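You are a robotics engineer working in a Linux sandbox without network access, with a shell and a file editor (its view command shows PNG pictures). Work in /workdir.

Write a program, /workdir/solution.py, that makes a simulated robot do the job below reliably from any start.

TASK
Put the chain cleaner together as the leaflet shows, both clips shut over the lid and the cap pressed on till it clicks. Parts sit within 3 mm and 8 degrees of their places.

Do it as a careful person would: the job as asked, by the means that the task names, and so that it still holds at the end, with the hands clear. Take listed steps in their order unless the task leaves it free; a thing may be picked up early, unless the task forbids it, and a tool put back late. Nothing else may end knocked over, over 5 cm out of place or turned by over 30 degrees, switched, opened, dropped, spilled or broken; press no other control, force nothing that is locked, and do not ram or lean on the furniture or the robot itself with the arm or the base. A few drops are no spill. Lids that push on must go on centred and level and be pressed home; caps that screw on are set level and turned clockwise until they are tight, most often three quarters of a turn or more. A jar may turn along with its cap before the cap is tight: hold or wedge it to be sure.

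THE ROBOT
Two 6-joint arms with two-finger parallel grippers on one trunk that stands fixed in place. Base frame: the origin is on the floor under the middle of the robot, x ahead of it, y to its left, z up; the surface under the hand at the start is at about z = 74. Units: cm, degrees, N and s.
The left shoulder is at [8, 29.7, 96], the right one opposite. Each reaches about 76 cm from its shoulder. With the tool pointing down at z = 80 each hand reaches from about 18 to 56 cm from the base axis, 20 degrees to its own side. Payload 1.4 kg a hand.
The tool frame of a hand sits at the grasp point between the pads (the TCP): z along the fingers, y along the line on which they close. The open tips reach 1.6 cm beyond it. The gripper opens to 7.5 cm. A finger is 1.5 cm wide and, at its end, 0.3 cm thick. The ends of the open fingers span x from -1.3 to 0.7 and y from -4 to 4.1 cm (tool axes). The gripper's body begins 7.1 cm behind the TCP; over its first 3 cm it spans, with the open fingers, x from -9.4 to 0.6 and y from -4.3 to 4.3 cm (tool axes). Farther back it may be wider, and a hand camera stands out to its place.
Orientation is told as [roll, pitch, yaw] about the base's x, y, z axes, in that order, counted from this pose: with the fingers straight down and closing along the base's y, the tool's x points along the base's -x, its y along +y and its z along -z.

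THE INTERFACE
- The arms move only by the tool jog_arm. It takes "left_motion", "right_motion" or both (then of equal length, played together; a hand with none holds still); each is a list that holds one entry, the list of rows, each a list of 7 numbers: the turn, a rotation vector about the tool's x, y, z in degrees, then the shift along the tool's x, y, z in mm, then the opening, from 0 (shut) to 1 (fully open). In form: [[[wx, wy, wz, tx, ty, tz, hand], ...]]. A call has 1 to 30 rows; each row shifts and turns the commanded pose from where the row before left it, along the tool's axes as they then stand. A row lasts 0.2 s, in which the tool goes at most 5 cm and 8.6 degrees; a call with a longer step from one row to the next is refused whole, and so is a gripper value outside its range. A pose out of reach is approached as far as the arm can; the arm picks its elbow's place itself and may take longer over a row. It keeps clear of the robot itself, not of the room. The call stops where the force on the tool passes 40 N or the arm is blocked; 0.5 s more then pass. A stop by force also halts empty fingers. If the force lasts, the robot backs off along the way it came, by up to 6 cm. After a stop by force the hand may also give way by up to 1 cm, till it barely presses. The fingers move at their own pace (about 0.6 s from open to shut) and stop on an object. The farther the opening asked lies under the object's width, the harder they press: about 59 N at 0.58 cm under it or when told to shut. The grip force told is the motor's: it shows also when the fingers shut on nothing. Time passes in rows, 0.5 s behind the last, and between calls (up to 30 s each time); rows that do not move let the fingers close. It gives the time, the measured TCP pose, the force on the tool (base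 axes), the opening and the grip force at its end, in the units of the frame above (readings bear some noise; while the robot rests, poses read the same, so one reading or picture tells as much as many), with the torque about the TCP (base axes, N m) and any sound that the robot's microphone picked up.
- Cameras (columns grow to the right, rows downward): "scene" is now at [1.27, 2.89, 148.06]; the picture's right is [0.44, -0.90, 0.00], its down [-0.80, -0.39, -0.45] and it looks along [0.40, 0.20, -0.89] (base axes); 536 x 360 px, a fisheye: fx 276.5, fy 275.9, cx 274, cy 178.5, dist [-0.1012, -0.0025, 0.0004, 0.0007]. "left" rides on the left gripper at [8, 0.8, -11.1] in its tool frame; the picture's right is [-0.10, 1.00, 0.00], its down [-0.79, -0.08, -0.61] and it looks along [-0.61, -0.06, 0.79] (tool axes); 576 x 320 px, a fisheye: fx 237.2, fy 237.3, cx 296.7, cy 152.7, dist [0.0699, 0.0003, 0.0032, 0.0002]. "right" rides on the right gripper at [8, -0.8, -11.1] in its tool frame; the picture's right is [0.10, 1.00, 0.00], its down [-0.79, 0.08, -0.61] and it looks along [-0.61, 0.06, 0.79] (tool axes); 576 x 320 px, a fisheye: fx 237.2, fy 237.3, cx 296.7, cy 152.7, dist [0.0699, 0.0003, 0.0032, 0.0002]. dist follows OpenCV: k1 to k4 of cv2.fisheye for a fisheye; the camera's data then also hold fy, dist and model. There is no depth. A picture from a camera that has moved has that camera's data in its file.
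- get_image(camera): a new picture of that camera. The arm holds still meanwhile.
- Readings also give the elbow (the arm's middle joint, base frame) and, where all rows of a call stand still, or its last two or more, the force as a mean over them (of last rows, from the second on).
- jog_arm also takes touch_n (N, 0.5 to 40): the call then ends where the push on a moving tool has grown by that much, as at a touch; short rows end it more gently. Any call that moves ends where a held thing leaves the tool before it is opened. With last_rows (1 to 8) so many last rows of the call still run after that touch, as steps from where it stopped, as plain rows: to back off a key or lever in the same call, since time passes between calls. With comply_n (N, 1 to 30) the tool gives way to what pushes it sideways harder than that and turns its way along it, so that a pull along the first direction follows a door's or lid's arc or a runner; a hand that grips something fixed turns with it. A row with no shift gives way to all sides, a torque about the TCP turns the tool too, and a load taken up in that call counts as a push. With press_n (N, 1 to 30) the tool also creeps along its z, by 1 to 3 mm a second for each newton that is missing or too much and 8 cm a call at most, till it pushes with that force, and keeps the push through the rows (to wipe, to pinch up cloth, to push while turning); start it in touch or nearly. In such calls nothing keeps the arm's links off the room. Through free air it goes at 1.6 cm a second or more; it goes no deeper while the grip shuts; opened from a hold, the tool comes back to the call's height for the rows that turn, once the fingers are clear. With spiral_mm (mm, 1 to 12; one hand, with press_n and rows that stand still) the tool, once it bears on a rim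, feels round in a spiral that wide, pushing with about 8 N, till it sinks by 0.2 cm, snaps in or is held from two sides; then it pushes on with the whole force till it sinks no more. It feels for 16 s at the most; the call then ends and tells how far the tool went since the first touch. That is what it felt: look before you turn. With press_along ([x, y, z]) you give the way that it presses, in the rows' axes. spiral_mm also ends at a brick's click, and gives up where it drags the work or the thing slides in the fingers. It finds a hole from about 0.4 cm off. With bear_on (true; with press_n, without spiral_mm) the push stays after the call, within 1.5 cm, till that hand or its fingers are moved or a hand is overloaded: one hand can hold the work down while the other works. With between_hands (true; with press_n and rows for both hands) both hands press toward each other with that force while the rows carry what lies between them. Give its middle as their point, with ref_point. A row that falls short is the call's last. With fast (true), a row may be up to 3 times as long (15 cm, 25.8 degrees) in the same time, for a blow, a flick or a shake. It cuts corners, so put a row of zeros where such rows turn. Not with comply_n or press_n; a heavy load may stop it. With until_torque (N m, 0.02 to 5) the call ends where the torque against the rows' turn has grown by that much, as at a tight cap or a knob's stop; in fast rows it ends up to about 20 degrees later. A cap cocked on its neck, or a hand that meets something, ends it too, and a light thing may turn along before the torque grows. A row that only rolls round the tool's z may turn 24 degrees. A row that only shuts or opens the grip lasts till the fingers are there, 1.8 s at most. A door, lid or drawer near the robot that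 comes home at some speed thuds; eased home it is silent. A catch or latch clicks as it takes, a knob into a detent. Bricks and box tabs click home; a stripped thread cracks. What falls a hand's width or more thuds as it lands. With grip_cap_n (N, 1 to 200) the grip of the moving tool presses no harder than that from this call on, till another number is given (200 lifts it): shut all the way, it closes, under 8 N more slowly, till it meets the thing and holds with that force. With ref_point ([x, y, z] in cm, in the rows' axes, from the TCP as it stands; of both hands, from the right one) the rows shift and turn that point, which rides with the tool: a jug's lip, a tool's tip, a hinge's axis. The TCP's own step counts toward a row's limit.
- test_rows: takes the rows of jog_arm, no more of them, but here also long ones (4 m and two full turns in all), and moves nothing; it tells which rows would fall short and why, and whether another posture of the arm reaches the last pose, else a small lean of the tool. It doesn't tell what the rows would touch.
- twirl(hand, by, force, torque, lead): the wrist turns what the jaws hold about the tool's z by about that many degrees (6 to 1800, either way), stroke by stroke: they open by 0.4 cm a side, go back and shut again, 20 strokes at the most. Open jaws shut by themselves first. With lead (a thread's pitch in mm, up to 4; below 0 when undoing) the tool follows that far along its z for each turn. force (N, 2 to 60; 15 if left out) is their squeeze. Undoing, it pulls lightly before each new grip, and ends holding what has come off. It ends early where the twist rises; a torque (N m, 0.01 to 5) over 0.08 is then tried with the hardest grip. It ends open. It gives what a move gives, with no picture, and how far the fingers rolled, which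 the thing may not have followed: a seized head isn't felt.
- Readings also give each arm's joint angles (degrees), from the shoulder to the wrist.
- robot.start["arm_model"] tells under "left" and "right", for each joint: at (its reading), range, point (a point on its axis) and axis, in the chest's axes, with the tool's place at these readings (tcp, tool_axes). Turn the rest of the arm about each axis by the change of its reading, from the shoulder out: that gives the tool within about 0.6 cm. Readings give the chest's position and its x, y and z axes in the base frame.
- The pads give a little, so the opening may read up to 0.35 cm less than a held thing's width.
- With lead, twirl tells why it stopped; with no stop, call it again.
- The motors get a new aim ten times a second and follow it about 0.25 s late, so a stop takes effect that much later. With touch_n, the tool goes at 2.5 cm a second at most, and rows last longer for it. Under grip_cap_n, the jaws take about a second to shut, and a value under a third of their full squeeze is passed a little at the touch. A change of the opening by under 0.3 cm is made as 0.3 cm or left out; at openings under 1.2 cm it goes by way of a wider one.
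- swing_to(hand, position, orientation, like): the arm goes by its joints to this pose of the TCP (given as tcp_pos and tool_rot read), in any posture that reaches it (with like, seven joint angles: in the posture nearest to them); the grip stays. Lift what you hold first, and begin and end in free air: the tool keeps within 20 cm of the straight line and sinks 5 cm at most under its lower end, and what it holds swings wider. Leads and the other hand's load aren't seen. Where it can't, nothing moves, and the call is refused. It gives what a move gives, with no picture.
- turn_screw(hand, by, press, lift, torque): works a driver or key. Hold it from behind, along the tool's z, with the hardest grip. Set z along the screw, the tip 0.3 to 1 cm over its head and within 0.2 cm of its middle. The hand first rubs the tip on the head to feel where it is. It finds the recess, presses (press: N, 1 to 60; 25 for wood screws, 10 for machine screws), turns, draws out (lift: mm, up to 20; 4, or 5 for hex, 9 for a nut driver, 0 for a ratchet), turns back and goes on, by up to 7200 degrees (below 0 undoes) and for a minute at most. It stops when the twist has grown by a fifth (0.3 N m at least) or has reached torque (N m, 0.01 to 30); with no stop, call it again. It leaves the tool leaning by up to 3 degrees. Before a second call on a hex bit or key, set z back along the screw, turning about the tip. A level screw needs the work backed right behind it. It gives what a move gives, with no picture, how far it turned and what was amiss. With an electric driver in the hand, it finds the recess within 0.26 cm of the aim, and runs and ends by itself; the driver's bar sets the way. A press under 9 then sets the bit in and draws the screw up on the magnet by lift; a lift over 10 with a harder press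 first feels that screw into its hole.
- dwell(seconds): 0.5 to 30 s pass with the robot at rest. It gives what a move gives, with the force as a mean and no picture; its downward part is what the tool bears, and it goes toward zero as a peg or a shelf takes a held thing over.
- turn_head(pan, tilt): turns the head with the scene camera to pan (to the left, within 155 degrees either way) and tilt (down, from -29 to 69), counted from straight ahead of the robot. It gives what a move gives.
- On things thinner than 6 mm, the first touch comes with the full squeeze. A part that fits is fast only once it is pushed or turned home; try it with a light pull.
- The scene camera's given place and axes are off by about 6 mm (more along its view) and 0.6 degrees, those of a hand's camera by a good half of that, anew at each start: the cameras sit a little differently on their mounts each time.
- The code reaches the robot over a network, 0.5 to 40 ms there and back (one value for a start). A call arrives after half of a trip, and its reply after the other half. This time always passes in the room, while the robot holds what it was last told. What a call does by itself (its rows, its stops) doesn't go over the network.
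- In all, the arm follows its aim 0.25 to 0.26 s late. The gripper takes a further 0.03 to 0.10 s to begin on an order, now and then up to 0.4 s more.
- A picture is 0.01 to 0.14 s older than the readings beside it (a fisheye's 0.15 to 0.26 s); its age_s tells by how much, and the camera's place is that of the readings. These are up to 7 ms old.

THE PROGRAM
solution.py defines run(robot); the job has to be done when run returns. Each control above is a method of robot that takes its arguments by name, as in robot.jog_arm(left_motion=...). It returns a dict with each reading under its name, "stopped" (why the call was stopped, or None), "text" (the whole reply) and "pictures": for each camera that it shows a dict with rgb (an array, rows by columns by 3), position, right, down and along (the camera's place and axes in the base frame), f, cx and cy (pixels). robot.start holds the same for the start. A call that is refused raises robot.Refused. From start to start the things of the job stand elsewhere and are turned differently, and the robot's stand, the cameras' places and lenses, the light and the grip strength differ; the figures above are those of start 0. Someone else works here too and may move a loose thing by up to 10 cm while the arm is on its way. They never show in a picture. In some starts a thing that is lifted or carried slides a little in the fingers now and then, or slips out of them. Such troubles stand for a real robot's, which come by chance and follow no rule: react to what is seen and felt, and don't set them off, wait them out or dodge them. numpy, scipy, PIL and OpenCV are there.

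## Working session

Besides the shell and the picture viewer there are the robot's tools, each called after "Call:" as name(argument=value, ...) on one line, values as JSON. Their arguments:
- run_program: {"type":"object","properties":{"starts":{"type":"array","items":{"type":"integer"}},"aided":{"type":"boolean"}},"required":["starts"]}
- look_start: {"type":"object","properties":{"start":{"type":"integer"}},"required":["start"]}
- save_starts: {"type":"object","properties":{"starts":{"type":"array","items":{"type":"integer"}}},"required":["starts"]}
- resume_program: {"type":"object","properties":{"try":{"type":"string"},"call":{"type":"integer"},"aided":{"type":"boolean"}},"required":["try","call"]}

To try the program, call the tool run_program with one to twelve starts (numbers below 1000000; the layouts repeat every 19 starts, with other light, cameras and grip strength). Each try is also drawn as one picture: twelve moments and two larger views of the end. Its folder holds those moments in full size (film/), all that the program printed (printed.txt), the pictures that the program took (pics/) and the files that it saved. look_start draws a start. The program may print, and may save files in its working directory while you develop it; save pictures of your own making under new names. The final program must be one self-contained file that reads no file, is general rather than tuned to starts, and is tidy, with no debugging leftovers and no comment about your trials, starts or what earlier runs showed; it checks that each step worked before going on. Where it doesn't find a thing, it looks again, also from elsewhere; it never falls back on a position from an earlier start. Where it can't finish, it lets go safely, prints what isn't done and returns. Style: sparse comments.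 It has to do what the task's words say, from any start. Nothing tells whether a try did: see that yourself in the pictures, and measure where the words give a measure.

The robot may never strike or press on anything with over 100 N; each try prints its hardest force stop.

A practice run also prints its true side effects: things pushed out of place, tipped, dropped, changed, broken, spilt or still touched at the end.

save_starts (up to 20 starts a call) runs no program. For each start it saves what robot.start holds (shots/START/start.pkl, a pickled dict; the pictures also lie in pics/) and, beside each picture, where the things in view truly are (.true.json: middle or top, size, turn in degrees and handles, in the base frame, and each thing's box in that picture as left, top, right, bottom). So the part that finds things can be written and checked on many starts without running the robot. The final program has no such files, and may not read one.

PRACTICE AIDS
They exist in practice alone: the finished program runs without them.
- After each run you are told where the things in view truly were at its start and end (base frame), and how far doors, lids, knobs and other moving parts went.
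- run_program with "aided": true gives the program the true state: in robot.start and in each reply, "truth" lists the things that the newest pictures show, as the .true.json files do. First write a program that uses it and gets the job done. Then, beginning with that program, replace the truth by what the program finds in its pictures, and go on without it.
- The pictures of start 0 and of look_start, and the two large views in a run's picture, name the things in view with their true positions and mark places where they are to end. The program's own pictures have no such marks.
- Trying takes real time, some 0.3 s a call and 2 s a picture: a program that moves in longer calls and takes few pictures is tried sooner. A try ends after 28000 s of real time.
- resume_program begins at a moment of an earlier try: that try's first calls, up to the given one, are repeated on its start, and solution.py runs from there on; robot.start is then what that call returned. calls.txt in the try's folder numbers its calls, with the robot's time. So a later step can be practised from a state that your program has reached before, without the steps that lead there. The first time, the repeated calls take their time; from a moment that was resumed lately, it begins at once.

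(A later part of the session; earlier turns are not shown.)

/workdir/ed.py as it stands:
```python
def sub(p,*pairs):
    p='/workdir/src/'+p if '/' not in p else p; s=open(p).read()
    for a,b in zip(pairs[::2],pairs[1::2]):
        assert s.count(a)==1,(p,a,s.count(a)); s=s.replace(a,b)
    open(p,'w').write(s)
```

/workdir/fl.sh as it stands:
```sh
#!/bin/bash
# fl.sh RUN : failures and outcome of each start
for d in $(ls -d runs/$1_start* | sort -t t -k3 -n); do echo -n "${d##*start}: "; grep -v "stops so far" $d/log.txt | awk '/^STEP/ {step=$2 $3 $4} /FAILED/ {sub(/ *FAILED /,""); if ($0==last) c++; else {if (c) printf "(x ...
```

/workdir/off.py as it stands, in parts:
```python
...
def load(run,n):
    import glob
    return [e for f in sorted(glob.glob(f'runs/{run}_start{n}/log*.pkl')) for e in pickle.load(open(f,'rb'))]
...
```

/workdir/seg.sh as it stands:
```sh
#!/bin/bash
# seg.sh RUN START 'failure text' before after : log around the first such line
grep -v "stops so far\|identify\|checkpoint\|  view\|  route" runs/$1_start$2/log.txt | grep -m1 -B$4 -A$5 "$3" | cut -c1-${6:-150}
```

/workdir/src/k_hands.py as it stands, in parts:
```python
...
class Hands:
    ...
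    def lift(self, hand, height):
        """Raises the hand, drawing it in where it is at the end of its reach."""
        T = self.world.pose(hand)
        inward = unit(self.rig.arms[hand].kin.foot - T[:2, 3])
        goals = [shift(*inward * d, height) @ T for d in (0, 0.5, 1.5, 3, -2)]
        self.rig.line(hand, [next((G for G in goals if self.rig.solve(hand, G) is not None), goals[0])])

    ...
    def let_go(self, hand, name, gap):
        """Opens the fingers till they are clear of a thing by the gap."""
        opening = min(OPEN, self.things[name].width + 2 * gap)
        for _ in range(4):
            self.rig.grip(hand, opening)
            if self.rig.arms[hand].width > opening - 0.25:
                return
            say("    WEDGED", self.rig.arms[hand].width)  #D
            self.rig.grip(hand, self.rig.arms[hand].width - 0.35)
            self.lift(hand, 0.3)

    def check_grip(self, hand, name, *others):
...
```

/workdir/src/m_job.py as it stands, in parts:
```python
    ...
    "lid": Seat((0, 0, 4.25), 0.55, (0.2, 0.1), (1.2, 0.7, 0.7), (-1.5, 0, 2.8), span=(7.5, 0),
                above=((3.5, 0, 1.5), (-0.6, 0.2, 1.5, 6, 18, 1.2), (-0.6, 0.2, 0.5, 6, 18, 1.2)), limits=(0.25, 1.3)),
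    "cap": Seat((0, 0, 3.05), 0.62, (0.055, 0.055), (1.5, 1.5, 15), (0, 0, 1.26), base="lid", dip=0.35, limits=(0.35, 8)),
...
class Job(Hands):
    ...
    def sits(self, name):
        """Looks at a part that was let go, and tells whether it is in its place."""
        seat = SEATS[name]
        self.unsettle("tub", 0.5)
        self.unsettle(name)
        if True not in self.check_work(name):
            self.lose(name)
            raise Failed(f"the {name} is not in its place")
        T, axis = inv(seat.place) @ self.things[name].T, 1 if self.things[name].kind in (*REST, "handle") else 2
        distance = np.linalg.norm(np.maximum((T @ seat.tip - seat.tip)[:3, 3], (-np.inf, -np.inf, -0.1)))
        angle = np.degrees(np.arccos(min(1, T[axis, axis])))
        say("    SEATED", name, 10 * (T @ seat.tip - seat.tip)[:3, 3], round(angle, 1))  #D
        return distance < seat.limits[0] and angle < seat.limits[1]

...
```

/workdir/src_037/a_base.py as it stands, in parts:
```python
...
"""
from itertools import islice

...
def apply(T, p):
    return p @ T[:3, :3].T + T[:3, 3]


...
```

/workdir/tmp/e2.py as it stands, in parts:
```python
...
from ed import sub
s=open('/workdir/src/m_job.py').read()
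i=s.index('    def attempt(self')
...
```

```bash
cd /workdir && cat > e1.py <<'EOF'
from ed import sub
sub('m_job.py','''        distance = np.linalg.norm(np.maximum((T @ seat.tip - seat.tip)[:3, 3], (-np.inf, -np.inf, -0.1)))
        angle = np.degrees(np.arccos(min(1, T[axis, axis])))
''','''        errors = np.maximum(apply(T @ seat.tip - seat.tip, seat.ends), (-np.inf, -np.inf, -0.1))
        distance, angle = np.linalg.norm(errors, axis=1).max(), np.degrees(np.arccos(min(1, T[axis, axis])))
''','limits=(0.25, 1.3)','limits=(0.3, 3)','round(angle, 1))  #D','round(angle, 1), round(10 * distance, 1))  #D')
sub('k_hands.py','''            self.lift(hand, 0.3)
''','''            with suppress(Stopped):
                self.lift(hand, 0.3)
''')
sub('a_base.py','from itertools','from contextlib import suppress\nfrom itertools')
EOF
python3 e1.py; ./build.sh; grep -n "def apply" -A3 src/a_base.py; ./seg.sh 038 26 "cap is not in" 8 10
```

```text
62:def apply(T, p):
63-    return p @ T[:3, :3].T + T[:3, 3]
64-
65-
    CLIP -1 15 6.56 9.4 heard: click
      [666] l lid 0.76 tub 0.66 rel.err [-0.4 -0.6 -0.3] 0.2 true [ 0.4  0.4 -0. ] y0 t0
STEP fit ('cap',) 0
  move cap left 1.9 [39.   8.5] 0
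      [668] l cap 0.61 err [  9.8 -11.4   0.5] 0.0
      [670] l cap 0.52 err [  9.5 -11.3   0.5] 0.0
      [675] l cap 0.52 err [  9.3 -11.1   0.5] 0.0
    took cap width 0.0 0.1
  FAILED the cap is not in the fingers
STEP fit ('cap',) 1
  move cap left 1.9 [39.   8.5] 0
      [688] l cap 0.70 err [  7.2 -13.4   0.5] 0.0
      [690] l cap 0.60 err [  6.7 -13.2   0.5] 0.0
      [693] l cap 0.61 err [  6.3 -13.5   0.5] 0.0
    took cap width 2.01 14.2
      MOVED cap 0.71 
      [696] l cap 0.91 err [  7.2 -15.   -2. ] 0.0
      [698] l cap 0.92 err [  6.9 -15.2  -1.9] 0.0
      [700] l cap 0.85 err [10.  -7.1  1.4] 0.0
```

```bash
cd /workdir && export OMP_NUM_THREADS=1 OPENBLAS_NUM_THREADS=1 && python3 show.py 038 26 cap,left 3 675 693; sed -n 670,682p runs/038_start26/calls.txt | cut -c1-220
```

```text
670 1177.0 s get_image
671 1179.2 s jog_arm
672 1180.9 s jog_arm
673 1182.7 s jog_arm
674 1186.1 s jog_arm
675 1186.2 s get_image
676 1188.1 s jog_arm
677 1189.9 s jog_arm
678 1191.6 s jog_arm
679 1193.4 s jog_arm
680 1195.1 s jog_arm
681 1196.9 s jog_arm
682 1201.0 s jog_arm
```

View /workdir/tmp/s.png

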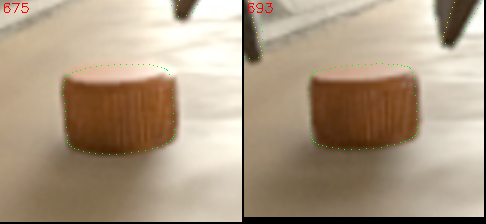

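Call:
run_program(starts=[39,40,41,42,43,44,45,46,47,48,49,50], aided=true)

```text
start 39: the program ran to its end; ended at 1257 s after 724 calls; force stops 0; side effects: none; picture: runs/039_start39/film.png
truly, at the start (base frame, cm): blue cleaner tub middle [41.3, 4.5, 76.4], turned -72.0 degrees; round magnet middle [47.4, 11.3, 75.1], turned -45.0 degrees; yellow sponge middle [76.6, 20.2, 76.7], turned 49.0 degrees; brush wheel middle [38.8, 41.4, 75.6], turned 32.0 degrees; paddle wheel middle [47.9, 18.5, 75.6], turned 114.0 degrees; brush wheel middle [40.5, 27.7, 75.6], turned -17.0 degrees; clear cleaner lid middle [60.0, 9.4, 75.8], turned -47.0 degrees; black handle middle [22.6, 27.0, 75.1], turned 180.0 degrees; orange filler cap middle [46.8, -8.4, 74.6], turned -160.0 degrees; front orange clip middle [38.8, 2.8, 77.6], turned to 80.0 degrees (shut 0.0, open 80.0); back orange clip middle [46.4, 5.3, 77.6], turned to 80.0 degrees (shut 0.0, open 80.0); scrap tray middle [25.7, 41.0, 75.1], turned -45.0 degrees; leaflet middle [61.1, 41.4, 87.3], turned -42.0 degrees; new seal middle [17.1, 44.7, 74.5], turned -45.0 degrees; worn seal middle [22.8, 50.4, 74.5], turned -45.0 degrees; twenty-one tooth sprocket middle [55.5, -21.7, 77.7], turned -62.0 degrees
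truly, at the end (base frame, cm): blue cleaner tub middle [34.8, 18.6, 76.4], turned -20.0 degrees; round magnet middle [39.2, 14.7, 75.5], turned -66.0 degrees; yellow sponge middle [40.8, 17.5, 77.1], turned -20.0 degrees; brush wheel middle [37.7, 18.6, 78.1], turned -20.0 degrees; paddle wheel middle [34.1, 20.0, 78.1], turned 160.0 degrees; brush wheel middle [30.5, 21.3, 78.1], turned -20.0 degrees; clear cleaner lid middle [35.2, 19.6, 80.0], turned -20.0 degrees; black handle middle [28.8, 14.8, 75.3], turned -21.0 degrees; orange filler cap middle [35.2, 19.6, 81.8], turned -106.0 degrees; scrap tray middle [25.7, 41.0, 75.1], turned -45.0 degrees; worn seal middle [22.8, 50.4, 74.5], turned -45.0 degrees; leaflet middle [29.7, 72.9, 87.3], turned -45.0 degrees; back orange clip middle [36.9, 21.9, 78.7], turned to 0.0 degrees (shut 0.0, open 80.0); front orange clip middle [35.0, 16.8, 78.7], turned to 0.0 degrees (shut 0.0, open 80.0)
truly, parts that move: front orange clip turns from 0 (shut) to 80 (open) degrees: 80 at the start, -0 to 80.8 on the way, 0 at the end; back orange clip turns from 0 (shut) to 80 (open) degrees: 80 at the start, -0 to 80.7 on the way, 0 at the end

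start 40: the program ran to its end; ended at 1165 s after 690 calls; force stops 0; side effects: none; picture: runs/039_start40/film.png
truly, at the start (base frame, cm): blue cleaner tub middle [47.9, 12.6, 76.4], turned -102.0 degrees; round magnet middle [46.9, -7.2, 75.1], turned -11.0 degrees; yellow sponge middle [51.0, -11.8, 76.7], turned 169.0 degrees; brush wheel middle [46.9, 25.2, 75.6], turned -42.0 degrees; paddle wheel middle [64.5, 31.4, 75.6], turned 179.0 degrees; brush wheel middle [58.2, 14.2, 75.6], turned 90.0 degrees; clear cleaner lid middle [57.3, -7.0, 75.8], turned -89.0 degrees; black handle middle [60.3, 5.3, 75.1], turned 98.0 degrees; orange filler cap middle [63.6, 0.4, 74.6], turned -71.0 degrees; twenty-one tooth sprocket middle [28.9, -19.6, 77.7], turned -107.0 degrees; sixteen tooth sprocket middle [40.1, -19.4, 77.7], turned -119.0 degrees; fifteen tooth sprocket middle [39.1, -29.4, 77.7], turned -83.0 degrees; nineteen tooth sprocket middle [28.5, -31.0, 77.7], turned -104.0 degrees; thirteen tooth sprocket middle [49.5, -20.2, 77.7], turned -112.0 degrees; front orange clip middle [44.9, 12.4, 77.6], turned to 80.0 degrees (shut 0.0, open 80.0); sprocket board middle [38.7, -30.0, 76.0], turned -90.0 degrees
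truly, at the end (base frame, cm): blue cleaner tub middle [33.9, 18.9, 76.4], turned -19.0 degrees; round magnet middle [38.4, 15.0, 75.5], turned -108.0 degrees; yellow sponge middle [40.1, 17.9, 77.1], turned -20.0 degrees; brush wheel middle [29.6, 21.6, 78.1], turned -19.0 degrees; paddle wheel middle [33.2, 20.3, 78.1], turned 161.0 degrees; brush wheel middle [36.9, 19.0, 78.1], turned -19.0 degrees; clear cleaner lid middle [34.3, 20.0, 80.0], turned -19.0 degrees; black handle middle [28.0, 15.1, 75.3], turned -20.0 degrees; orange filler cap middle [34.3, 20.0, 81.8], turned -31.0 degrees; seventeen tooth sprocket middle [28.3, -41.2, 77.7], turned -68.0 degrees; blue spacer middle [27.3, -50.7, 77.1], turned -90.0 degrees; nineteen tooth sprocket middle [28.5, -31.0, 77.7], turned -104.0 degrees; blue spacer middle [33.7, -50.7, 77.1], turned -90.0 degrees; fourteen tooth sprocket middle [38.5, -39.6, 77.7], turned -74.0 degrees; blue spacer middle [40.1, -50.7, 77.1], turned -90.0 degrees; spacer board middle [33.7, -57.0, 75.7], turned -90.0 degrees
truly, parts that move: front orange clip turns from 0 (shut) to 80 (open) degrees: 80 at the start, -0 to 80.8 on the way, 0 at the end; back orange clip turns from 0 (shut) to 80 (open) degrees: 80 at the start, -0 to 80.7 on the way, 0 at the end

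start 41: the program ran to its end; ended at 986 s after 555 calls; force stops 0; side effects: none; picture: runs/039_start41/film.png
truly, at the start (base frame, cm): blue cleaner tub middle [37.5, 17.3, 76.4], turned -92.0 degrees; round magnet middle [65.5, -9.4, 75.1], turned 43.0 degrees; yellow sponge middle [56.6, 7.1, 76.7], turned -147.0 degrees; brush wheel middle [53.7, 14.4, 75.6], turned -8.0 degrees; paddle wheel middle [63.4, 23.5, 75.6], turned -155.0 degrees; brush wheel middle [45.9, 9.5, 75.6], turned 25.0 degrees; clear cleaner lid middle [57.1, -5.8, 75.8], turned -109.0 degrees; black handle middle [54.7, 27.0, 75.1], turned -160.0 degrees; orange filler cap middle [28.0, 2.1, 74.6], turned -135.0 degrees; front orange clip middle [34.6, 16.5, 77.6], turned to 80.0 degrees (shut 0.0, open 80.0); twenty-one tooth sprocket middle [28.9, -19.6, 77.7], turned -107.0 degrees; back orange clip middle [42.6, 16.3, 77.6], turned to 80.0 degrees (shut 0.0, open 80.0); sixteen tooth sprocket middle [40.1, -19.4, 77.7], turned -119.0 degrees; nineteen tooth sprocket middle [28.5, -31.0, 77.7], turned -104.0 degrees; fifteen tooth sprocket middle [39.1, -29.4, 77.7], turned -83.0 degrees; thirteen tooth sprocket middle [49.5, -20.2, 77.7], turned -112.0 degrees
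truly, at the end (base frame, cm): blue cleaner tub middle [35.4, 18.7, 76.4], turned -20.0 degrees; round magnet middle [39.8, 14.9, 75.5], turned 27.0 degrees; yellow sponge middle [41.6, 17.7, 77.1], turned 160.0 degrees; brush wheel middle [31.1, 21.5, 78.1], turned -20.0 degrees; paddle wheel middle [34.7, 20.2, 78.1], turned 160.0 degrees; brush wheel middle [38.3, 18.8, 78.1], turned -20.0 degrees; clear cleaner lid middle [35.8, 19.8, 80.0], turned -20.0 degrees; black handle middle [29.5, 14.9, 75.3], turned -20.0 degrees; orange filler cap middle [35.8, 19.8, 81.8], turned -109.0 degrees; seventeen tooth sprocket middle [28.3, -41.2, 77.7], turned -68.0 degrees; blue spacer middle [27.3, -50.7, 77.1], turned -90.0 degrees; nineteen tooth sprocket middle [28.5, -31.0, 77.7], turned -104.0 degrees; blue spacer middle [33.7, -50.7, 77.1], turned -90.0 degrees; fourteen tooth sprocket middle [38.5, -39.6, 77.7], turned -74.0 degrees; blue spacer middle [40.1, -50.7, 77.1], turned -90.0 degrees; spacer board middle [33.7, -57.0, 75.7], turned -90.0 degrees
truly, parts that move: front orange clip turns from 0 (shut) to 80 (open) degrees: 80 at the start, -0 to 80.8 on the way, 0 at the end; back orange clip turns from 0 (shut) to 80 (open) degrees: 80 at the start, -0 to 80.8 on the way, 0 at the end

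start 42: the program ran to its end; ended at 1070 s after 588 calls; force stops 0; side effects: none; picture: runs/039_start42/film.png
truly, at the start (base frame, cm): blue cleaner tub middle [55.2, 32.0, 76.4], turned -112.0 degrees; round magnet middle [43.4, 17.2, 75.1], turned -96.0 degrees; yellow sponge middle [38.6, 14.2, 76.7], turned 91.0 degrees; brush wheel middle [71.9, 46.9, 75.6], turned 99.0 degrees; paddle wheel middle [51.4, 11.8, 75.6], turned -33.0 degrees; brush wheel middle [37.2, 39.5, 75.6], turned 131.0 degrees; clear cleaner lid middle [60.8, 10.0, 75.8], turned 80.0 degrees; black handle middle [41.0, 32.0, 75.1], turned 94.0 degrees; orange filler cap middle [62.7, -5.1, 74.6], turned 130.0 degrees; twenty-one tooth sprocket middle [28.9, -9.6, 77.7], turned -107.0 degrees; sixteen tooth sprocket middle [40.1, -9.4, 77.7], turned -119.0 degrees; nineteen tooth sprocket middle [28.5, -21.0, 77.7], turned -104.0 degrees; fifteen tooth sprocket middle [39.1, -19.4, 77.7], turned -83.0 degrees; sprocket board middle [38.7, -20.0, 76.0], turned -90.0 degrees; thirteen tooth sprocket middle [49.5, -10.2, 77.7], turned -112.0 degrees; twelve tooth sprocket middle [48.7, -19.8, 77.7], turned -121.0 degrees
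truly, at the end (base frame, cm): blue cleaner tub middle [36.6, 19.7, 76.4], turned -11.0 degrees; round magnet middle [41.4, 16.1, 76.1], turned 168.0 degrees; yellow sponge middle [42.8, 19.6, 77.1], turned 169.0 degrees; brush wheel middle [39.5, 20.3, 78.1], turned -11.0 degrees; paddle wheel middle [35.7, 21.0, 78.1], turned -11.0 degrees; brush wheel middle [31.9, 21.8, 78.1], turned 169.0 degrees; clear cleaner lid middle [36.8, 20.8, 80.0], turned 169.0 degrees; black handle middle [31.3, 15.0, 75.3], turned -11.0 degrees; orange filler cap middle [36.8, 20.8, 81.8], turned -147.0 degrees; blue spacer middle [27.3, -40.7, 77.1], turned -90.0 degrees; blue spacer middle [33.7, -40.7, 77.1], turned -90.0 degrees; seventeen tooth sprocket middle [28.3, -31.2, 77.7], turned -68.0 degrees; spacer board middle [33.7, -47.0, 75.7], turned -90.0 degrees; blue spacer middle [40.1, -40.7, 77.1], turned -90.0 degrees; fourteen tooth sprocket middle [38.5, -29.6, 77.7], turned -74.0 degrees; nineteen tooth sprocket middle [28.5, -21.0, 77.7], turned -104.0 degrees
truly, parts that move: front orange clip turns from 0 (shut) to 80 (open) degrees: 80 at the start, -0 to 81 on the way, 0 at the end; back orange clip turns from 0 (shut) to 80 (open) degrees: 80 at the start, -0 to 80.8 on the way, 0 at the end

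start 43: the program ran to its end; ended at 1014 s after 588 calls; force stops 1, the hardest at 40 N; side effects: none; picture: runs/039_start43/film.png
truly, at the start (base frame, cm): blue cleaner tub middle [53.1, 7.5, 76.4], turned 166.0 degrees; round magnet middle [58.9, -11.3, 75.1], turned -148.0 degrees; yellow sponge middle [55.9, -2.5, 76.7], turned 148.0 degrees; brush wheel middle [45.5, -2.9, 75.6], turned -119.0 degrees; paddle wheel middle [39.8, 3.9, 75.6], turned -178.0 degrees; brush wheel middle [39.0, 20.8, 75.6], turned 177.0 degrees; clear cleaner lid middle [31.1, -9.4, 75.8], turned 53.0 degrees; black handle middle [48.8, 22.4, 75.1], turned -30.0 degrees; orange filler cap middle [40.9, 12.6, 74.6], turned -45.0 degrees; sixteen tooth sprocket middle [35.1, -24.4, 77.7], turned -119.0 degrees; twenty-one tooth sprocket middle [23.9, -24.6, 77.7], turned -107.0 degrees; thirteen tooth sprocket middle [44.5, -25.2, 77.7], turned -112.0 degrees; fifteen tooth sprocket middle [34.1, -34.4, 77.7], turned -83.0 degrees; nineteen tooth sprocket middle [23.5, -36.0, 77.7], turned -104.0 degrees; sprocket board middle [33.7, -35.0, 76.0], turned -90.0 degrees; twelve tooth sprocket middle [43.7, -34.8, 77.7], turned -121.0 degrees
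truly, at the end (base frame, cm): blue cleaner tub middle [36.7, 28.9, 76.4], turned -1.0 degrees; round magnet middle [42.2, 26.7, 75.5], turned 139.0 degrees; yellow sponge middle [42.8, 29.9, 77.1], turned 179.0 degrees; brush wheel middle [39.5, 30.0, 78.1], turned 179.0 degrees; paddle wheel middle [35.6, 30.1, 78.1], turned 179.0 degrees; brush wheel middle [31.7, 30.1, 78.1], turned 179.0 degrees; clear cleaner lid middle [36.7, 30.1, 80.0], turned 180.0 degrees; black handle middle [32.3, 23.4, 75.3], turned -1.0 degrees; orange filler cap middle [36.7, 30.1, 81.8], turned -13.0 degrees; seventeen tooth sprocket middle [23.3, -46.2, 77.7], turned -68.0 degrees; nineteen tooth sprocket middle [23.5, -36.0, 77.7], turned -104.0 degrees; blue spacer middle [22.3, -55.7, 77.1], turned -90.0 degrees; fourteen tooth sprocket middle [33.5, -44.6, 77.7], turned -74.0 degrees; blue spacer middle [28.7, -55.7, 77.1], turned -90.0 degrees; fifteen tooth sprocket middle [34.1, -34.4, 77.7], turned -83.0 degrees; back orange clip middle [37.6, 32.8, 78.7], turned to 0.0 degrees (shut 0.0, open 80.0)
truly, parts that move: back orange clip turns from 0 (shut) to 80 (open) degrees: 80 at the start, -0 to 80.9 on the way, 0 at the end; front orange clip turns from 0 (shut) to 80 (open) degrees: 80 at the start, -0 to 81 on the way, 0 at the end

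start 44: the program ran to its end; ended at 983 s after 547 calls; force stops 0; side effects: none; picture: runs/039_start44/film.png
truly, at the start (base frame, cm): blue cleaner tub middle [34.2, 16.2, 76.4], turned 18.0 degrees; round magnet middle [28.5, 5.0, 75.1], turned 82.0 degrees; yellow sponge middle [55.9, 1.6, 76.7], turned 162.0 degrees; brush wheel middle [58.7, 18.0, 75.6], turned -52.0 degrees; paddle wheel middle [45.2, 2.3, 75.6], turned -16.0 degrees; brush wheel middle [36.4, 30.8, 75.6], turned -4.0 degrees; clear cleaner lid middle [53.8, -7.3, 75.8], turned 0.0 degrees; black handle middle [45.6, 23.3, 75.1], turned -3.0 degrees; orange filler cap middle [36.4, 7.6, 74.6], turned -137.0 degrees; back orange clip middle [33.5, 21.3, 77.6], turned to 80.0 degrees (shut 0.0, open 80.0); front orange clip middle [35.9, 13.7, 77.6], turned to 80.0 degrees (shut 0.0, open 80.0); twenty-one tooth sprocket middle [23.9, -24.6, 77.7], turned -107.0 degrees; sixteen tooth sprocket middle [35.1, -24.4, 77.7], turned -119.0 degrees; thirteen tooth sprocket middle [44.5, -25.2, 77.7], turned -112.0 degrees; fifteen tooth sprocket middle [34.1, -34.4, 77.7], turned -83.0 degrees; nineteen tooth sprocket middle [23.5, -36.0, 77.7], turned -104.0 degrees
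truly, at the end (base frame, cm): blue cleaner tub middle [34.6, 18.2, 76.4], turned -23.0 degrees; round magnet middle [38.8, 14.2, 75.5], turned -43.0 degrees; yellow sponge middle [40.7, 16.9, 77.1], turned 157.0 degrees; brush wheel middle [30.5, 21.2, 78.1], turned -23.0 degrees; paddle wheel middle [34.0, 19.7, 78.1], turned -23.0 degrees; brush wheel middle [37.6, 18.2, 78.1], turned -23.0 degrees; clear cleaner lid middle [35.1, 19.3, 80.1], turned 157.0 degrees; black handle middle [28.6, 14.7, 75.3], turned -23.0 degrees; orange filler cap middle [35.1, 19.3, 81.8], turned -131.0 degrees; seventeen tooth sprocket middle [23.3, -46.2, 77.7], turned -68.0 degrees; nineteen tooth sprocket middle [23.5, -36.0, 77.7], turned -104.0 degrees; blue spacer middle [22.3, -55.7, 77.1], turned -90.0 degrees; fourteen tooth sprocket middle [33.5, -44.6, 77.7], turned -74.0 degrees; blue spacer middle [28.7, -55.7, 77.1], turned -90.0 degrees; fifteen tooth sprocket middle [34.1, -34.4, 77.7], turned -83.0 degrees; blue spacer middle [35.1, -55.7, 77.1], turned -90.0 degrees
truly, parts that move: back orange clip turns from 0 (shut) to 80 (open) degrees: 80 at the start, 0 to 80.6 on the way, 0 at the end; front orange clip turns from 0 (shut) to 80 (open) degrees: 80 at the start, -0 to 80.8 on the way, 0 at the end

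start 45: the program ran to its end; ended at 565 s after 428 calls; force stops 0; side effects: cc sponge is still touched; picture: runs/039_start45/film.png
truly, at the start (base frame, cm): blue cleaner tub middle [45.2, 4.7, 76.4], turned 102.0 degrees; round magnet middle [39.9, 15.4, 75.1], turned -165.0 degrees; yellow sponge middle [41.0, -8.0, 76.7], turned 75.0 degrees; brush wheel middle [26.4, 12.1, 75.6], turned -150.0 degrees; paddle wheel middle [37.5, 42.9, 75.6], turned 81.0 degrees; brush wheel middle [34.9, 20.1, 75.6], turned -96.0 degrees; clear cleaner lid middle [59.2, 10.5, 75.8], turned -21.0 degrees; black handle middle [43.4, 26.1, 75.1], turned 96.0 degrees; orange filler cap middle [67.7, 3.4, 74.6], turned -136.0 degrees; back orange clip middle [40.0, 4.5, 77.6], turned to 80.0 degrees (shut 0.0, open 80.0); front orange clip middle [47.8, 6.1, 77.6], turned to 80.0 degrees (shut 0.0, open 80.0); twenty-one tooth sprocket middle [55.5, -21.7, 77.7], turned -62.0 degrees; scrap tray middle [25.7, 41.0, 75.1], turned -45.0 degrees; sixteen tooth sprocket middle [63.3, -13.6, 77.7], turned -74.0 degrees; new seal middle [17.1, 44.7, 74.5], turned -45.0 degrees; worn seal middle [22.8, 50.3, 74.5], turned -45.0 degrees
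truly, at the end (base frame, cm): blue cleaner tub middle [34.8, 4.6, 76.4], turned -39.0 degrees; round magnet middle [37.8, -0.5, 75.5], turned 79.0 degrees; yellow sponge middle [39.8, 2.1, 84.7], turned -39.0 degrees; brush wheel middle [26.4, 12.1, 75.6], turned -150.0 degrees; paddle wheel middle [37.5, 42.9, 75.6], turned 81.0 degrees; brush wheel middle [42.9, 21.0, 75.6], turned -95.0 degrees; clear cleaner lid middle [59.2, 10.5, 75.8], turned -21.0 degrees; black handle middle [43.4, 26.1, 75.1], turned 96.0 degrees; orange filler cap middle [67.7, 3.4, 74.6], turned -136.0 degrees; front orange clip middle [33.7, 1.8, 77.6], turned to 80.6 degrees (shut 0.0, open 80.0); back orange clip middle [38.7, 8.1, 77.6], turned to 80.6 degrees (shut 0.0, open 80.0); sixteen tooth sprocket middle [63.3, -13.6, 77.7], turned -74.0 degrees; twenty-one tooth sprocket middle [55.5, -21.7, 77.7], turned -62.0 degrees; fifteen tooth sprocket middle [69.7, -21.4, 77.7], turned -38.0 degrees; sprocket board middle [69.8, -22.1, 76.0], turned -45.0 degrees; leaflet middle [68.3, 32.2, 87.3], turned -37.0 degrees
truly, parts that move: back orange clip turns from 0 (shut) to 80 (open) degrees: 80 at the start, 80 to 80.6 on the way, 80.6 at the end; front orange clip turns from 0 (shut) to 80 (open) degrees: 80 at the start, 80 to 80.6 on the way, 80.6 at the end

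start 46: the program ran to its end; ended at 1088 s after 605 calls; force stops 0; side effects: none; picture: runs/039_start46/film.png
truly, at the start (base frame, cm): blue cleaner tub middle [43.7, 22.6, 76.4], turned 37.0 degrees; round magnet middle [48.9, 37.8, 75.1], turned 29.0 degrees; yellow sponge middle [31.4, 20.9, 76.7], turned -167.0 degrees; brush wheel middle [36.6, 42.3, 75.6], turned -109.0 degrees; paddle wheel middle [60.0, 34.0, 75.6], turned 136.0 degrees; brush wheel middle [61.9, 23.0, 75.6], turned 24.0 degrees; clear cleaner lid middle [54.5, 5.5, 75.8], turned 83.0 degrees; black handle middle [58.2, 16.9, 75.1], turned -93.0 degrees; orange filler cap middle [63.6, 8.7, 74.6], turned -144.0 degrees; twenty-one tooth sprocket middle [28.9, -9.6, 77.7], turned -107.0 degrees; back orange clip middle [41.3, 27.2, 77.6], turned to 80.0 degrees (shut 0.0, open 80.0); sixteen tooth sprocket middle [40.1, -9.4, 77.7], turned -119.0 degrees; front orange clip middle [46.1, 20.8, 77.6], turned to 80.0 degrees (shut 0.0, open 80.0); nineteen tooth sprocket middle [28.5, -21.0, 77.7], turned -104.0 degrees; fifteen tooth sprocket middle [39.1, -19.4, 77.7], turned -83.0 degrees; thirteen tooth sprocket middle [49.5, -10.2, 77.7], turned -112.0 degrees
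truly, at the end (base frame, cm): blue cleaner tub middle [34.1, 19.2, 76.4], turned -19.0 degrees; round magnet middle [38.6, 15.3, 75.5], turned -143.0 degrees; yellow sponge middle [40.3, 18.2, 77.1], turned 161.0 degrees; brush wheel middle [37.1, 19.3, 78.1], turned 160.0 degrees; paddle wheel middle [33.4, 20.6, 78.1], turned 161.0 degrees; brush wheel middle [29.7, 21.8, 78.1], turned -19.0 degrees; clear cleaner lid middle [34.4, 20.2, 80.0], turned 161.0 degrees; black handle middle [28.2, 15.3, 75.3], turned -19.0 degrees; orange filler cap middle [34.4, 20.2, 81.8], turned -150.0 degrees; blue spacer middle [27.3, -40.7, 77.1], turned -90.0 degrees; blue spacer middle [33.7, -40.7, 77.1], turned -90.0 degrees; seventeen tooth sprocket middle [28.3, -31.2, 77.7], turned -68.0 degrees; spacer board middle [33.7, -47.0, 75.7], turned -90.0 degrees; blue spacer middle [40.1, -40.7, 77.1], turned -90.0 degrees; fourteen tooth sprocket middle [38.5, -29.6, 77.7], turned -74.0 degrees; nineteen tooth sprocket middle [28.5, -21.0, 77.7], turned -104.0 degrees
truly, parts that move: back orange clip turns from 0 (shut) to 80 (open) degrees: 80 at the start, -0 to 80.7 on the way, 0 at the end; front orange clip turns from 0 (shut) to 80 (open) degrees: 80 at the start, -0 to 80.9 on the way, 0 at the end

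start 47: the program ran to its end; ended at 1237 s after 689 calls; force stops 0; side effects: none; picture: runs/039_start47/film.png
truly, at the start (base frame, cm): blue cleaner tub middle [49.6, 12.7, 76.4], turned 2.0 degrees; round magnet middle [57.0, -6.3, 75.1], turned -21.0 degrees; yellow sponge middle [39.0, 22.1, 76.7], turned -114.0 degrees; brush wheel middle [69.7, 25.5, 75.6], turned -2.0 degrees; paddle wheel middle [49.0, -9.7, 75.6], turned 146.0 degrees; brush wheel middle [65.7, 12.4, 75.6], turned 68.0 degrees; clear cleaner lid middle [68.9, -2.9, 75.8], turned -94.0 degrees; black handle middle [49.6, 29.9, 75.1], turned -98.0 degrees; orange filler cap middle [60.7, -18.0, 74.6], turned -96.0 degrees; seventeen tooth sprocket middle [33.3, -46.2, 77.7], turned -68.0 degrees; nineteen tooth sprocket middle [33.5, -36.0, 77.7], turned -104.0 degrees; blue spacer middle [32.3, -55.7, 77.1], turned -90.0 degrees; fourteen tooth sprocket middle [43.5, -44.6, 77.7], turned -74.0 degrees; blue spacer middle [38.7, -55.7, 77.1], turned -90.0 degrees; fifteen tooth sprocket middle [44.1, -34.4, 77.7], turned -83.0 degrees; twenty-one tooth sprocket middle [33.9, -24.6, 77.7], turned -107.0 degrees
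truly, at the end (base frame, cm): blue cleaner tub middle [36.2, 12.9, 76.4], turned -29.0 degrees; round magnet middle [40.0, 8.4, 75.5], turned -82.0 degrees; yellow sponge middle [42.1, 11.0, 77.1], turned 151.0 degrees; brush wheel middle [39.2, 12.6, 78.1], turned -29.0 degrees; paddle wheel middle [35.8, 14.4, 78.1], turned 151.0 degrees; brush wheel middle [32.4, 16.3, 78.1], turned 151.0 degrees; clear cleaner lid middle [36.8, 13.9, 80.0], turned -29.0 degrees; black handle middle [29.8, 10.1, 75.3], turned -29.0 degrees; orange filler cap middle [36.8, 13.9, 81.8], turned -37.0 degrees; seventeen tooth sprocket middle [33.3, -46.2, 77.7], turned -68.0 degrees; nineteen tooth sprocket middle [33.5, -36.0, 77.7], turned -104.0 degrees; blue spacer middle [32.3, -55.7, 77.1], turned -90.0 degrees; blue spacer middle [38.7, -55.7, 77.1], turned -90.0 degrees; fourteen tooth sprocket middle [43.5, -44.6, 77.7], turned -74.0 degrees; twenty-one tooth sprocket middle [33.9, -24.6, 77.7], turned -107.0 degrees; fifteen tooth sprocket middle [44.1, -34.4, 77.7], turned -83.0 degrees
truly, parts that move: front orange clip turns from 0 (shut) to 80 (open) degrees: 80 at the start, -0 to 80.8 on the way, 0 at the end; back orange clip turns from 0 (shut) to 80 (open) degrees: 80 at the start, -0 to 80.7 on the way, 0 at the end

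start 48: the program ran to its end; ended at 1381 s after 812 calls; force stops 0; side effects: none; picture: runs/039_start48/film.png
truly, at the start (base frame, cm): blue cleaner tub middle [52.5, 25.9, 76.4], turned 153.0 degrees; round magnet middle [49.9, 13.2, 75.1], turned 53.0 degrees; yellow sponge middle [41.6, -4.2, 76.7], turned 53.0 degrees; brush wheel middle [44.6, 10.3, 75.6], turned 7.0 degrees; paddle wheel middle [27.8, 7.8, 75.6], turned -83.0 degrees; brush wheel middle [60.3, 4.8, 75.6], turned -97.0 degrees; clear cleaner lid middle [70.2, 8.2, 75.8], turned -41.0 degrees; black handle middle [37.9, 30.2, 75.1], turned 153.0 degrees; orange filler cap middle [46.9, -13.3, 74.6], turned -49.0 degrees; back orange clip middle [49.4, 21.8, 77.6], turned to 80.0 degrees (shut 0.0, open 80.0); front orange clip middle [53.0, 28.9, 77.6], turned to 80.0 degrees (shut 0.0, open 80.0); scrap tray middle [25.7, 41.0, 75.1], turned -45.0 degrees; twenty-one tooth sprocket middle [55.5, -21.7, 77.7], turned -62.0 degrees; new seal middle [17.1, 44.7, 74.5], turned -45.0 degrees; sixteen tooth sprocket middle [63.3, -13.6, 77.7], turned -74.0 degrees; worn seal middle [22.8, 50.3, 74.5], turned -45.0 degrees
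truly, at the end (base frame, cm): blue cleaner tub middle [34.0, 17.6, 76.4], turned -24.0 degrees; round magnet middle [38.1, 13.4, 75.5], turned -116.0 degrees; yellow sponge middle [40.1, 16.2, 77.1], turned -24.0 degrees; brush wheel middle [37.0, 17.5, 78.1], turned -24.0 degrees; paddle wheel middle [33.4, 19.1, 78.1], turned -23.0 degrees; brush wheel middle [29.9, 20.7, 78.1], turned 156.0 degrees; clear cleaner lid middle [34.4, 18.6, 80.1], turned 156.0 degrees; black handle middle [27.8, 14.2, 75.3], turned -24.0 degrees; orange filler cap middle [34.4, 18.6, 81.8], turned -59.0 degrees; worn seal middle [22.8, 50.3, 74.5], turned -45.0 degrees; scrap tray middle [25.7, 41.0, 75.1], turned -45.0 degrees; leaflet middle [29.7, 72.9, 87.3], turned -45.0 degrees; back orange clip middle [36.3, 20.8, 78.7], turned to 0.0 degrees (shut 0.0, open 80.0); front orange clip middle [34.1, 15.8, 78.7], turned to 0.0 degrees (shut 0.0, open 80.0)
truly, parts that move: back orange clip turns from 0 (shut) to 80 (open) degrees: 80 at the start, -0 to 81.5 on the way, 0 at the end; front orange clip turns from 0 (shut) to 80 (open) degrees: 80 at the start, -0 to 81.3 on the way, 0 at the end

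start 49: the program ran to its end; ended at 1036 s after 653 calls; force stops 0; side effects: none; picture: runs/039_start49/film.png
truly, at the start (base frame, cm): blue cleaner tub middle [51.0, 8.8, 76.4], turned 80.0 degrees; round magnet middle [41.9, -1.0, 75.1], turned -62.0 degrees; yellow sponge middle [30.5, 14.0, 76.7], turned 75.0 degrees; brush wheel middle [39.6, 28.6, 75.6], turned 177.0 degrees; paddle wheel middle [62.5, 15.6, 75.6], turned 162.0 degrees; brush wheel middle [57.6, -9.8, 75.6], turned -15.0 degrees; clear cleaner lid middle [37.1, -12.0, 75.8], turned 14.0 degrees; black handle middle [47.3, 28.8, 75.1], turned -149.0 degrees; orange filler cap middle [48.3, -13.6, 74.6], turned -113.0 degrees; back orange clip middle [46.1, 10.5, 77.6], turned to 80.0 degrees (shut 0.0, open 80.0); twenty-one tooth sprocket middle [23.9, -24.6, 77.7], turned -107.0 degrees; front orange clip middle [54.0, 9.2, 77.6], turned to 80.0 degrees (shut 0.0, open 80.0); sixteen tooth sprocket middle [35.1, -24.4, 77.7], turned -119.0 degrees; thirteen tooth sprocket middle [44.5, -25.2, 77.7], turned -112.0 degrees; fifteen tooth sprocket middle [34.1, -34.4, 77.7], turned -83.0 degrees; nineteen tooth sprocket middle [23.5, -36.0, 77.7], turned -104.0 degrees
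truly, at the end (base frame, cm): blue cleaner tub middle [35.0, 17.4, 76.4], turned -24.0 degrees; round magnet middle [39.2, 13.2, 75.5], turned 155.0 degrees; yellow sponge middle [41.1, 16.0, 77.1], turned 156.0 degrees; brush wheel middle [38.0, 17.3, 78.1], turned 156.0 degrees; paddle wheel middle [34.5, 18.8, 78.1], turned 156.0 degrees; brush wheel middle [30.9, 20.4, 78.1], turned -24.0 degrees; clear cleaner lid middle [35.5, 18.4, 80.0], turned -23.0 degrees; black handle middle [28.9, 14.0, 75.3], turned -24.0 degrees; orange filler cap middle [35.5, 18.4, 81.8], turned -114.0 degrees; seventeen tooth sprocket middle [23.3, -46.2, 77.7], turned -68.0 degrees; nineteen tooth sprocket middle [23.5, -36.0, 77.7], turned -104.0 degrees; blue spacer middle [22.3, -55.7, 77.1], turned -90.0 degrees; fourteen tooth sprocket middle [33.5, -44.6, 77.7], turned -74.0 degrees; blue spacer middle [28.7, -55.7, 77.1], turned -90.0 degrees; fifteen tooth sprocket middle [34.1, -34.4, 77.7], turned -83.0 degrees; blue spacer middle [35.1, -55.7, 77.1], turned -90.0 degrees
truly, parts that move: back orange clip turns from 0 (shut) to 80 (open) degrees: 80 at the start, -0 to 80.7 on the way, 0 at the end; front orange clip turns from 0 (shut) to 80 (open) degrees: 80 at the start, -0 to 80.8 on the way, 0 at the end

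start 50: the program ran to its end; ended at 1075 s after 596 calls; force stops 0; side effects: none; picture: runs/039_start50/film.png
truly, at the start (base frame, cm): blue cleaner tub middle [47.9, -5.1, 76.4], turned -97.0 degrees; round magnet middle [45.6, -16.3, 75.1], turned 14.0 degrees; yellow sponge middle [56.0, 0.0, 76.7], turned -42.0 degrees; brush wheel middle [29.5, -3.6, 75.6], turned -150.0 degrees; paddle wheel middle [47.9, 15.0, 75.6], turned -22.0 degrees; brush wheel middle [38.2, 2.0, 75.6], turned 122.0 degrees; clear cleaner lid middle [54.2, -27.7, 75.8], turned -99.0 degrees; black handle middle [54.4, 14.8, 75.1], turned 6.0 degrees; orange filler cap middle [44.9, -22.5, 74.6], turned 19.0 degrees; front orange clip middle [45.0, -5.6, 77.6], turned to 80.0 degrees (shut 0.0, open 80.0); twenty-one tooth sprocket middle [23.9, -39.6, 77.7], turned -107.0 degrees; sixteen tooth sprocket middle [35.1, -39.4, 77.7], turned -119.0 degrees; thirteen tooth sprocket middle [44.5, -40.2, 77.7], turned -112.0 degrees; back orange clip middle [52.9, -6.5, 77.6], turned to 80.0 degrees (shut 0.0, open 80.0); scrap tray middle [47.2, 25.8, 75.1], turned -90.0 degrees; fifteen tooth sprocket middle [34.1, -49.4, 77.7], turned -83.0 degrees
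truly, at the end (base frame, cm): blue cleaner tub middle [35.7, 16.0, 76.4], turned -24.0 degrees; round magnet middle [39.8, 11.8, 75.5], turned -12.0 degrees; yellow sponge middle [41.8, 14.5, 77.1], turned -24.0 degrees; brush wheel middle [31.7, 19.0, 78.1], turned 156.0 degrees; paddle wheel middle [35.2, 17.4, 78.1], turned -24.0 degrees; brush wheel middle [38.7, 15.9, 78.1], turned 156.0 degrees; clear cleaner lid middle [36.2, 17.0, 80.1], turned 156.0 degrees; black handle middle [29.6, 12.6, 75.3], turned -24.0 degrees; orange filler cap middle [36.2, 17.0, 81.8], turned 54.0 degrees; twenty-one tooth sprocket middle [23.9, -39.6, 77.7], turned -107.0 degrees; nineteen tooth sprocket middle [23.5, -51.0, 77.7], turned -104.0 degrees; fifteen tooth sprocket middle [34.1, -49.4, 77.7], turned -83.0 degrees; sixteen tooth sprocket middle [35.1, -39.4, 77.7], turned -119.0 degrees; seventeen tooth sprocket middle [23.3, -61.2, 77.7], turned -68.0 degrees; sprocket board middle [33.7, -50.0, 76.0], turned -90.0 degrees; fourteen tooth sprocket middle [33.5, -59.6, 77.7], turned -74.0 degrees
truly, parts that move: front orange clip turns from 0 (shut) to 80 (open) degrees: 80 at the start, -0 to 80.9 on the way, 0 at the end; back orange clip turns from 0 (shut) to 80 (open) degrees: 80 at the start, -0 to 80.8 on the way, 0 at the end
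```

```bash
cd /workdir && ./fl.sh 039 | cut -c1-420; ./seg.sh 039 42 "STEP fit ('sponge" 24 0; echo; ./seg.sh 039 43 "force" 14 8 200
```

```text
39: ; sponge is out of reach | ALL DONE | cpu 221 wall 1572 calls 724
40: ; tub is not where it was | ALL DONE | cpu 220 wall 1541 calls 690
41:  | ALL DONE | cpu 177 wall 1348 calls 539
42:  | ALL DONE | cpu 202 wall 1469 calls 588
43: ; left arm stopped: stopped in row 3 (left hand): force on tool passed its limit at 40 N (readings are from after stop); commanded pose is now measured one | ALL DONE | cpu 186 wall 1410 calls 572
44: ; magnet has moved | ALL DONE | cpu 179 wall 1354 calls 547
45: ; left arm stopped: stopped in row 1 (left hand): held thing left tool; commanded pose is now measured one; other arm is in way(x11) | cpu 146 wall 879 calls 380
46: ; left arm stopped: stopped in row 8 (left hand): held thing left tool; commanded pose is now measured one | ALL DONE | cpu 191 wall 1448 calls 605
47:  | ALL DONE | cpu 228 wall 1590 calls 689
48: ; magnet jams | ALL DONE | cpu 219 wall 1743 calls 812
49: ; paddle is not where it was | ALL DONE | cpu 197 wall 1447 calls 629
50: ; lid has moved | ALL DONE | cpu 183 wall 1431 calls 596
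      [111] l magnet 0.10 tub 0.80 rel.err [-0.5 -9.6 -5.6] 0.6 true [-1.4  0.4 19.5] y6 t8
      [112] r magnet 0.51 tub 0.76 rel.err [-0.6 -9.9 -5.7] 0.8 true [-1.4  0.4 19.5] y5 t8
      MOVED tub 0.24 
      [116] l magnet 0.14 tub 0.82 rel.err [ -1.6 -10.6  -6.5] 0.4 true [ 0.5  1.5 19.5] y1 t11
      [117] r magnet 0.41 tub 0.67 rel.err [ -1.6 -10.9  -6.7] 0.5 true [ 0.5  1.5 19.5] y1 t11
    HOP magnet 0 1 [0. 0. 0.] [ 0.6 -1.2 -8.3] -4.9
      [120] l magnet 0.22 tub 0.86 rel.err [ -2.9 -10.7  -6. ] 0.5 true [ 0.6  0.  11.5] y-4 t11
      [121] r magnet 0.56 tub 0.63 rel.err [ -2.9 -10.8  -5.8] 0.5 true [ 0.6  0.  11.5] y-4 t11
    IN? -4.6
    DOWN 0 0.59 2.83 [1.4, -0.7, -0.8]
      [123] l magnet 0.11 tub 0.81 rel.err [ -0.8 -10.5  -5.7] 0.3 true [ 1.6  0.2 10.5] y8 t8
      [124] r magnet 0.19 tub 0.73 rel.err [ -0.8 -10.6  -5.7] 0.3 true [ 1.6  0.2 10.5] y8 t8
    DOWN 1 0.51 2.69 [1.8, -4.7, 2.4]
      [126] l magnet 0.11 tub 0.79 rel.err [ -0.6 -11.1  -5.7] 0.3 true [ 1.4  1.2 10.5] y8 t8
      [127] r magnet 0.38 tub 0.77 rel.err [ -0.6 -11.1  -6. ] 0.3 true [ 1.4  1.2 10.5] y8 t8
    DOWN 2 0.48 2.68 [0.2, -3.8, 3.5]
      [129] l magnet 0.10 tub 0.81 rel.err [ -0.6 -10.6  -6. ] 0.4 true [ 1.4  1.2 10.5] y7 t8
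      MOVED magnet 0.47 
      [130] r magnet 0.61 tub 0.73 rel.err [ -0.6 -11.2 -11.3] 0.3 true [ 1.4  1.2 10.5] y7 t8
    DOWN 3 -0.06 2.68 [0.6, -4.0, 4.4]
      [133] l magnet 0.60 tub 0.78 rel.err [-0.2  4.9 -6.8] 0.3 true [ 0.5 -5.1  6.5] y3 t55
      MOVED magnet 0.19 
      [134] r magnet 0.81 tub 0.71 rel.err [-2.4  4.  -5.2] 0.2 true [ 0.5 -5.1  6.5] y3 t55
    SEATED magnet [-1.4  0.   1.6] 5.1 2.1
STEP fit ('sponge',) 0

    DOWN 2 0.22 1.78 [-0.3, -0.1, 1.9]
      [150] l magnet 0.61 tub 0.84 rel.err [-0.1  0.6 -0.8] -0.8 true [0.4 0.7 0.5] y-40 t0
      [151] r magnet 0.73 tub 0.88 rel.err [ 0.1 -0.1 -2.2] -0.9 true [0.4 0.7 0.5] y-40 t0
    SEATED magnet [ 0.3 -0.3 -1.6] 1.0 1.1
STEP fit ('sponge',) 0
  move sponge left 0.5 [31.5  6. ] -30
      [163] l sponge 0.91 err [-0.8  1.3  0. ] 1.4
      [165] l sponge 0.83 brush 2 0.17 err [-1.1  1.2  0. ] 1.5
      MOVED brush 2 0.34 
      [169] l sponge 0.77 brush 2 0.50 err [-1.1  1.2  0. ] 1.3
    took sponge width 2.3 10.2
      [171] l sponge 0.80 err [-1.3  1.5  0.4] 1.5
      [173] l sponge 0.91 err [-0.1  0.7  0.6] 1.4
      [175] l sponge 0.86 err [-2.3 -2.   1.1] 1.0
  FAILED the left arm stopped: stopped in row 3 (left hand): the force on the tool passed its limit at 40 N (the readings are from after the stop); the commanded pose is now the measured one
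      [183] l sponge 0.86 err [-8.5 -0.4  0.6] 1.0
    set down 0.08 0.2
      [188] l sponge 0.95 tub 0.77 err [-9.  -0.6 -0. ] 0.2
STEP fit ('sponge',) 1
      [190] l sponge 0.92 tub 0.91 err [-9.3 -0.8 -0. ] 0.2
      [192] l sponge 0.90 tub 0.87 err [-9.1 -0.9  0. ] 0.3
      [194] l sponge 0.89 tub 0.87 err [-9.2 -0.5  0. ] 0.2
    took sponge width 2.43 8.5
```

```bash
cd /workdir && export OMP_NUM_THREADS=1 OPENBLAS_NUM_THREADS=1 && ./seg.sh 039 42 "\[111\]" 26 0; python3 show.py 039 42 magnet 4 97 99 101 105 106 108 109 133 134 2>&1 | tail -1;  sed -n 174,180p runs/039_start43/calls.txt; python3 - <<'EOF'
import pickle,glob,numpy as np
for f in sorted(glob.glob('/workdir/runs/039_start43/log0[0-2].pkl')):
    for e in pickle.load(open(f,'rb')):
        if e[0]=='go' and 172<=e[4]<=180: r=e[2]; print(e[4],e[1],r['left_tcp_pos'],r['left_tool_rot'],r['left_ft_force'],r['left_joint angles'],np.round(e[3]['left'],1))
EOF
```

```text
      [63] l sponge 0.94 err [-7.  -3.9 -0.8] 0.2
    set down 0.1 0.2
      [69] l sponge 0.95 err [-7.7 -4.4  0. ] -0.5
  move tub left 0.8 [35.6 19.2] -20
      [72] l tub 0.74 err [-4.1 -3.9  0. ] 0.1
      [74] l tub 0.83 err [-4.3 -3.7  0. ] 0.2
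      [76] l tub 0.85 err [-4.4 -3.9  0. ] 0.1
    took tub width 4.37 23.1
      [79] l tub 0.93 err [-5.  -3.8  0.1] -0.6
      [81] l tub 0.92 err [-4.3 -3.1  0.4] -0.5
      [83] l tub 0.92 err [-6.2 -2.5  0.6] -0.2
    set down 0.04 0.2
      [88] l tub 0.79 err [-6.9 -3.6 -0. ] -0.2
      [90] l magnet 0.62 brush 1 0.78 err [-5.6 -1.9  0. ] 0.0
      [92] l magnet 0.61 brush 1 0.74 err [-5.8 -1.7  0. ] 0.0
      [94] l magnet 0.60 brush 1 0.72 err [-5.5 -1.7  0. ] 0.0
    took magnet width 1.46 40.3
      [96] l magnet 0.59 err [-5.3 -1.8  0. ] 0.0
      [98] l magnet 0.79 err [-5.4 -2.1 -0.4] 0.0
      [101] l magnet 0.69 tub 0.82 rel.err [ 0.7 -0.9 -0.6] 0.1 true [-1.  -9.7 56.5] y8 t1
      [105] l magnet 0.57 tub 0.82 rel.err [ 0.7 -0.8 -0.4] 0.1 true [-1.  -9.7 56.5] y8 t1
      MOVED magnet 0.41 
      [106] r magnet 0.69 tub 0.74 rel.err [  0.4 -10.9  -4. ] 0.5 true [-1.  -9.7 56.5] y8 t1
      [108] l magnet 0.14 tub 0.77 rel.err [ -0.4 -10.6  -6. ] 0.4 true [ 2.2  2.1 35.5] y8 t8
      [109] r magnet 0.42 tub 0.81 rel.err [ -0.4 -11.   -6. ] 0.4 true [ 2.2  2.1 35.5] y8 t8
      MOVED tub 0.23 
      [111] l magnet 0.10 tub 0.80 rel.err [-0.5 -9.6 -5.6] 0.6 true [-1.4  0.4 19.5] y6 t8
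174 340.4 s jog_arm
175 340.4 s get_image
176 343.1 s jog_arm
177 344.1 s jog_arm
178 344.9 s swing_to
179 345.6 s swing_to
180 348.3 s jog_arm
172 jog_arm [55.34, -2.8, 82.67] [4.0, -31.0, -35.6] [10.8, -7.9, -0.8] [34.7, 63.1, 0.0, 46.2, 39.7, 93.6, -0.8] [34.7 62.6 45.3 39.8 93.7 -0.7]
174 jog_arm [31.6, 5.59, 83.52] [3.5, -30.9, -34.8] [1.1, 0.6, 1.5] [46.9, 11.5, 0.0, 130.0, 8.8, 99.7, 10.5] [ 46.9  11.9 129.8   8.6  99.7  10.5]
176 jog_arm [31.35, 5.8, 80.54] [3.9, -29.6, -35.0] [-0.4, 0.6, -1.9] [47.0, 16.4, 0.0, 131.8, 3.5, 99.7, 10.5] [ 46.9  15.9 131.5   3.2  99.6  10.5]
177 jog_arm [31.42, 5.75, 80.22] [3.9, -29.7, -35.0] [0.1, 0.4, 1.5] [46.9, 17.1, 0.0, 132.0, 2.5, 99.7, 10.5] [ 46.9  17.4 131.8   2.   99.6  10.5]
178 swing_to [31.43, 5.75, 80.22] [3.9, -29.7, -35.0] [-0.5, 0.2, 0.2] [46.9, 17.0, 0.0, 132.0, 2.5, 99.7, 10.5] [ 46.9  17.  132.    2.5  99.7  10.5]
179 swing_to [31.43, 5.75, 80.22] [3.9, -29.7, -35.0] [-0.4, 0.5, 1.1] [46.9, 17.0, 0.0, 132.0, 2.5, 99.7, 10.5] [ 46.9  17.  132.    2.5  99.7  10.5]
180 jog_arm [31.62, 5.64, 84.53] [3.8, -30.1, -34.9] [1.0, -1.4, 0.7] [46.8, 10.5, 0.0, 128.0, 12.6, 99.7, 10.5] [ 46.9  10.6 127.9  12.3  99.7  10.5]
```

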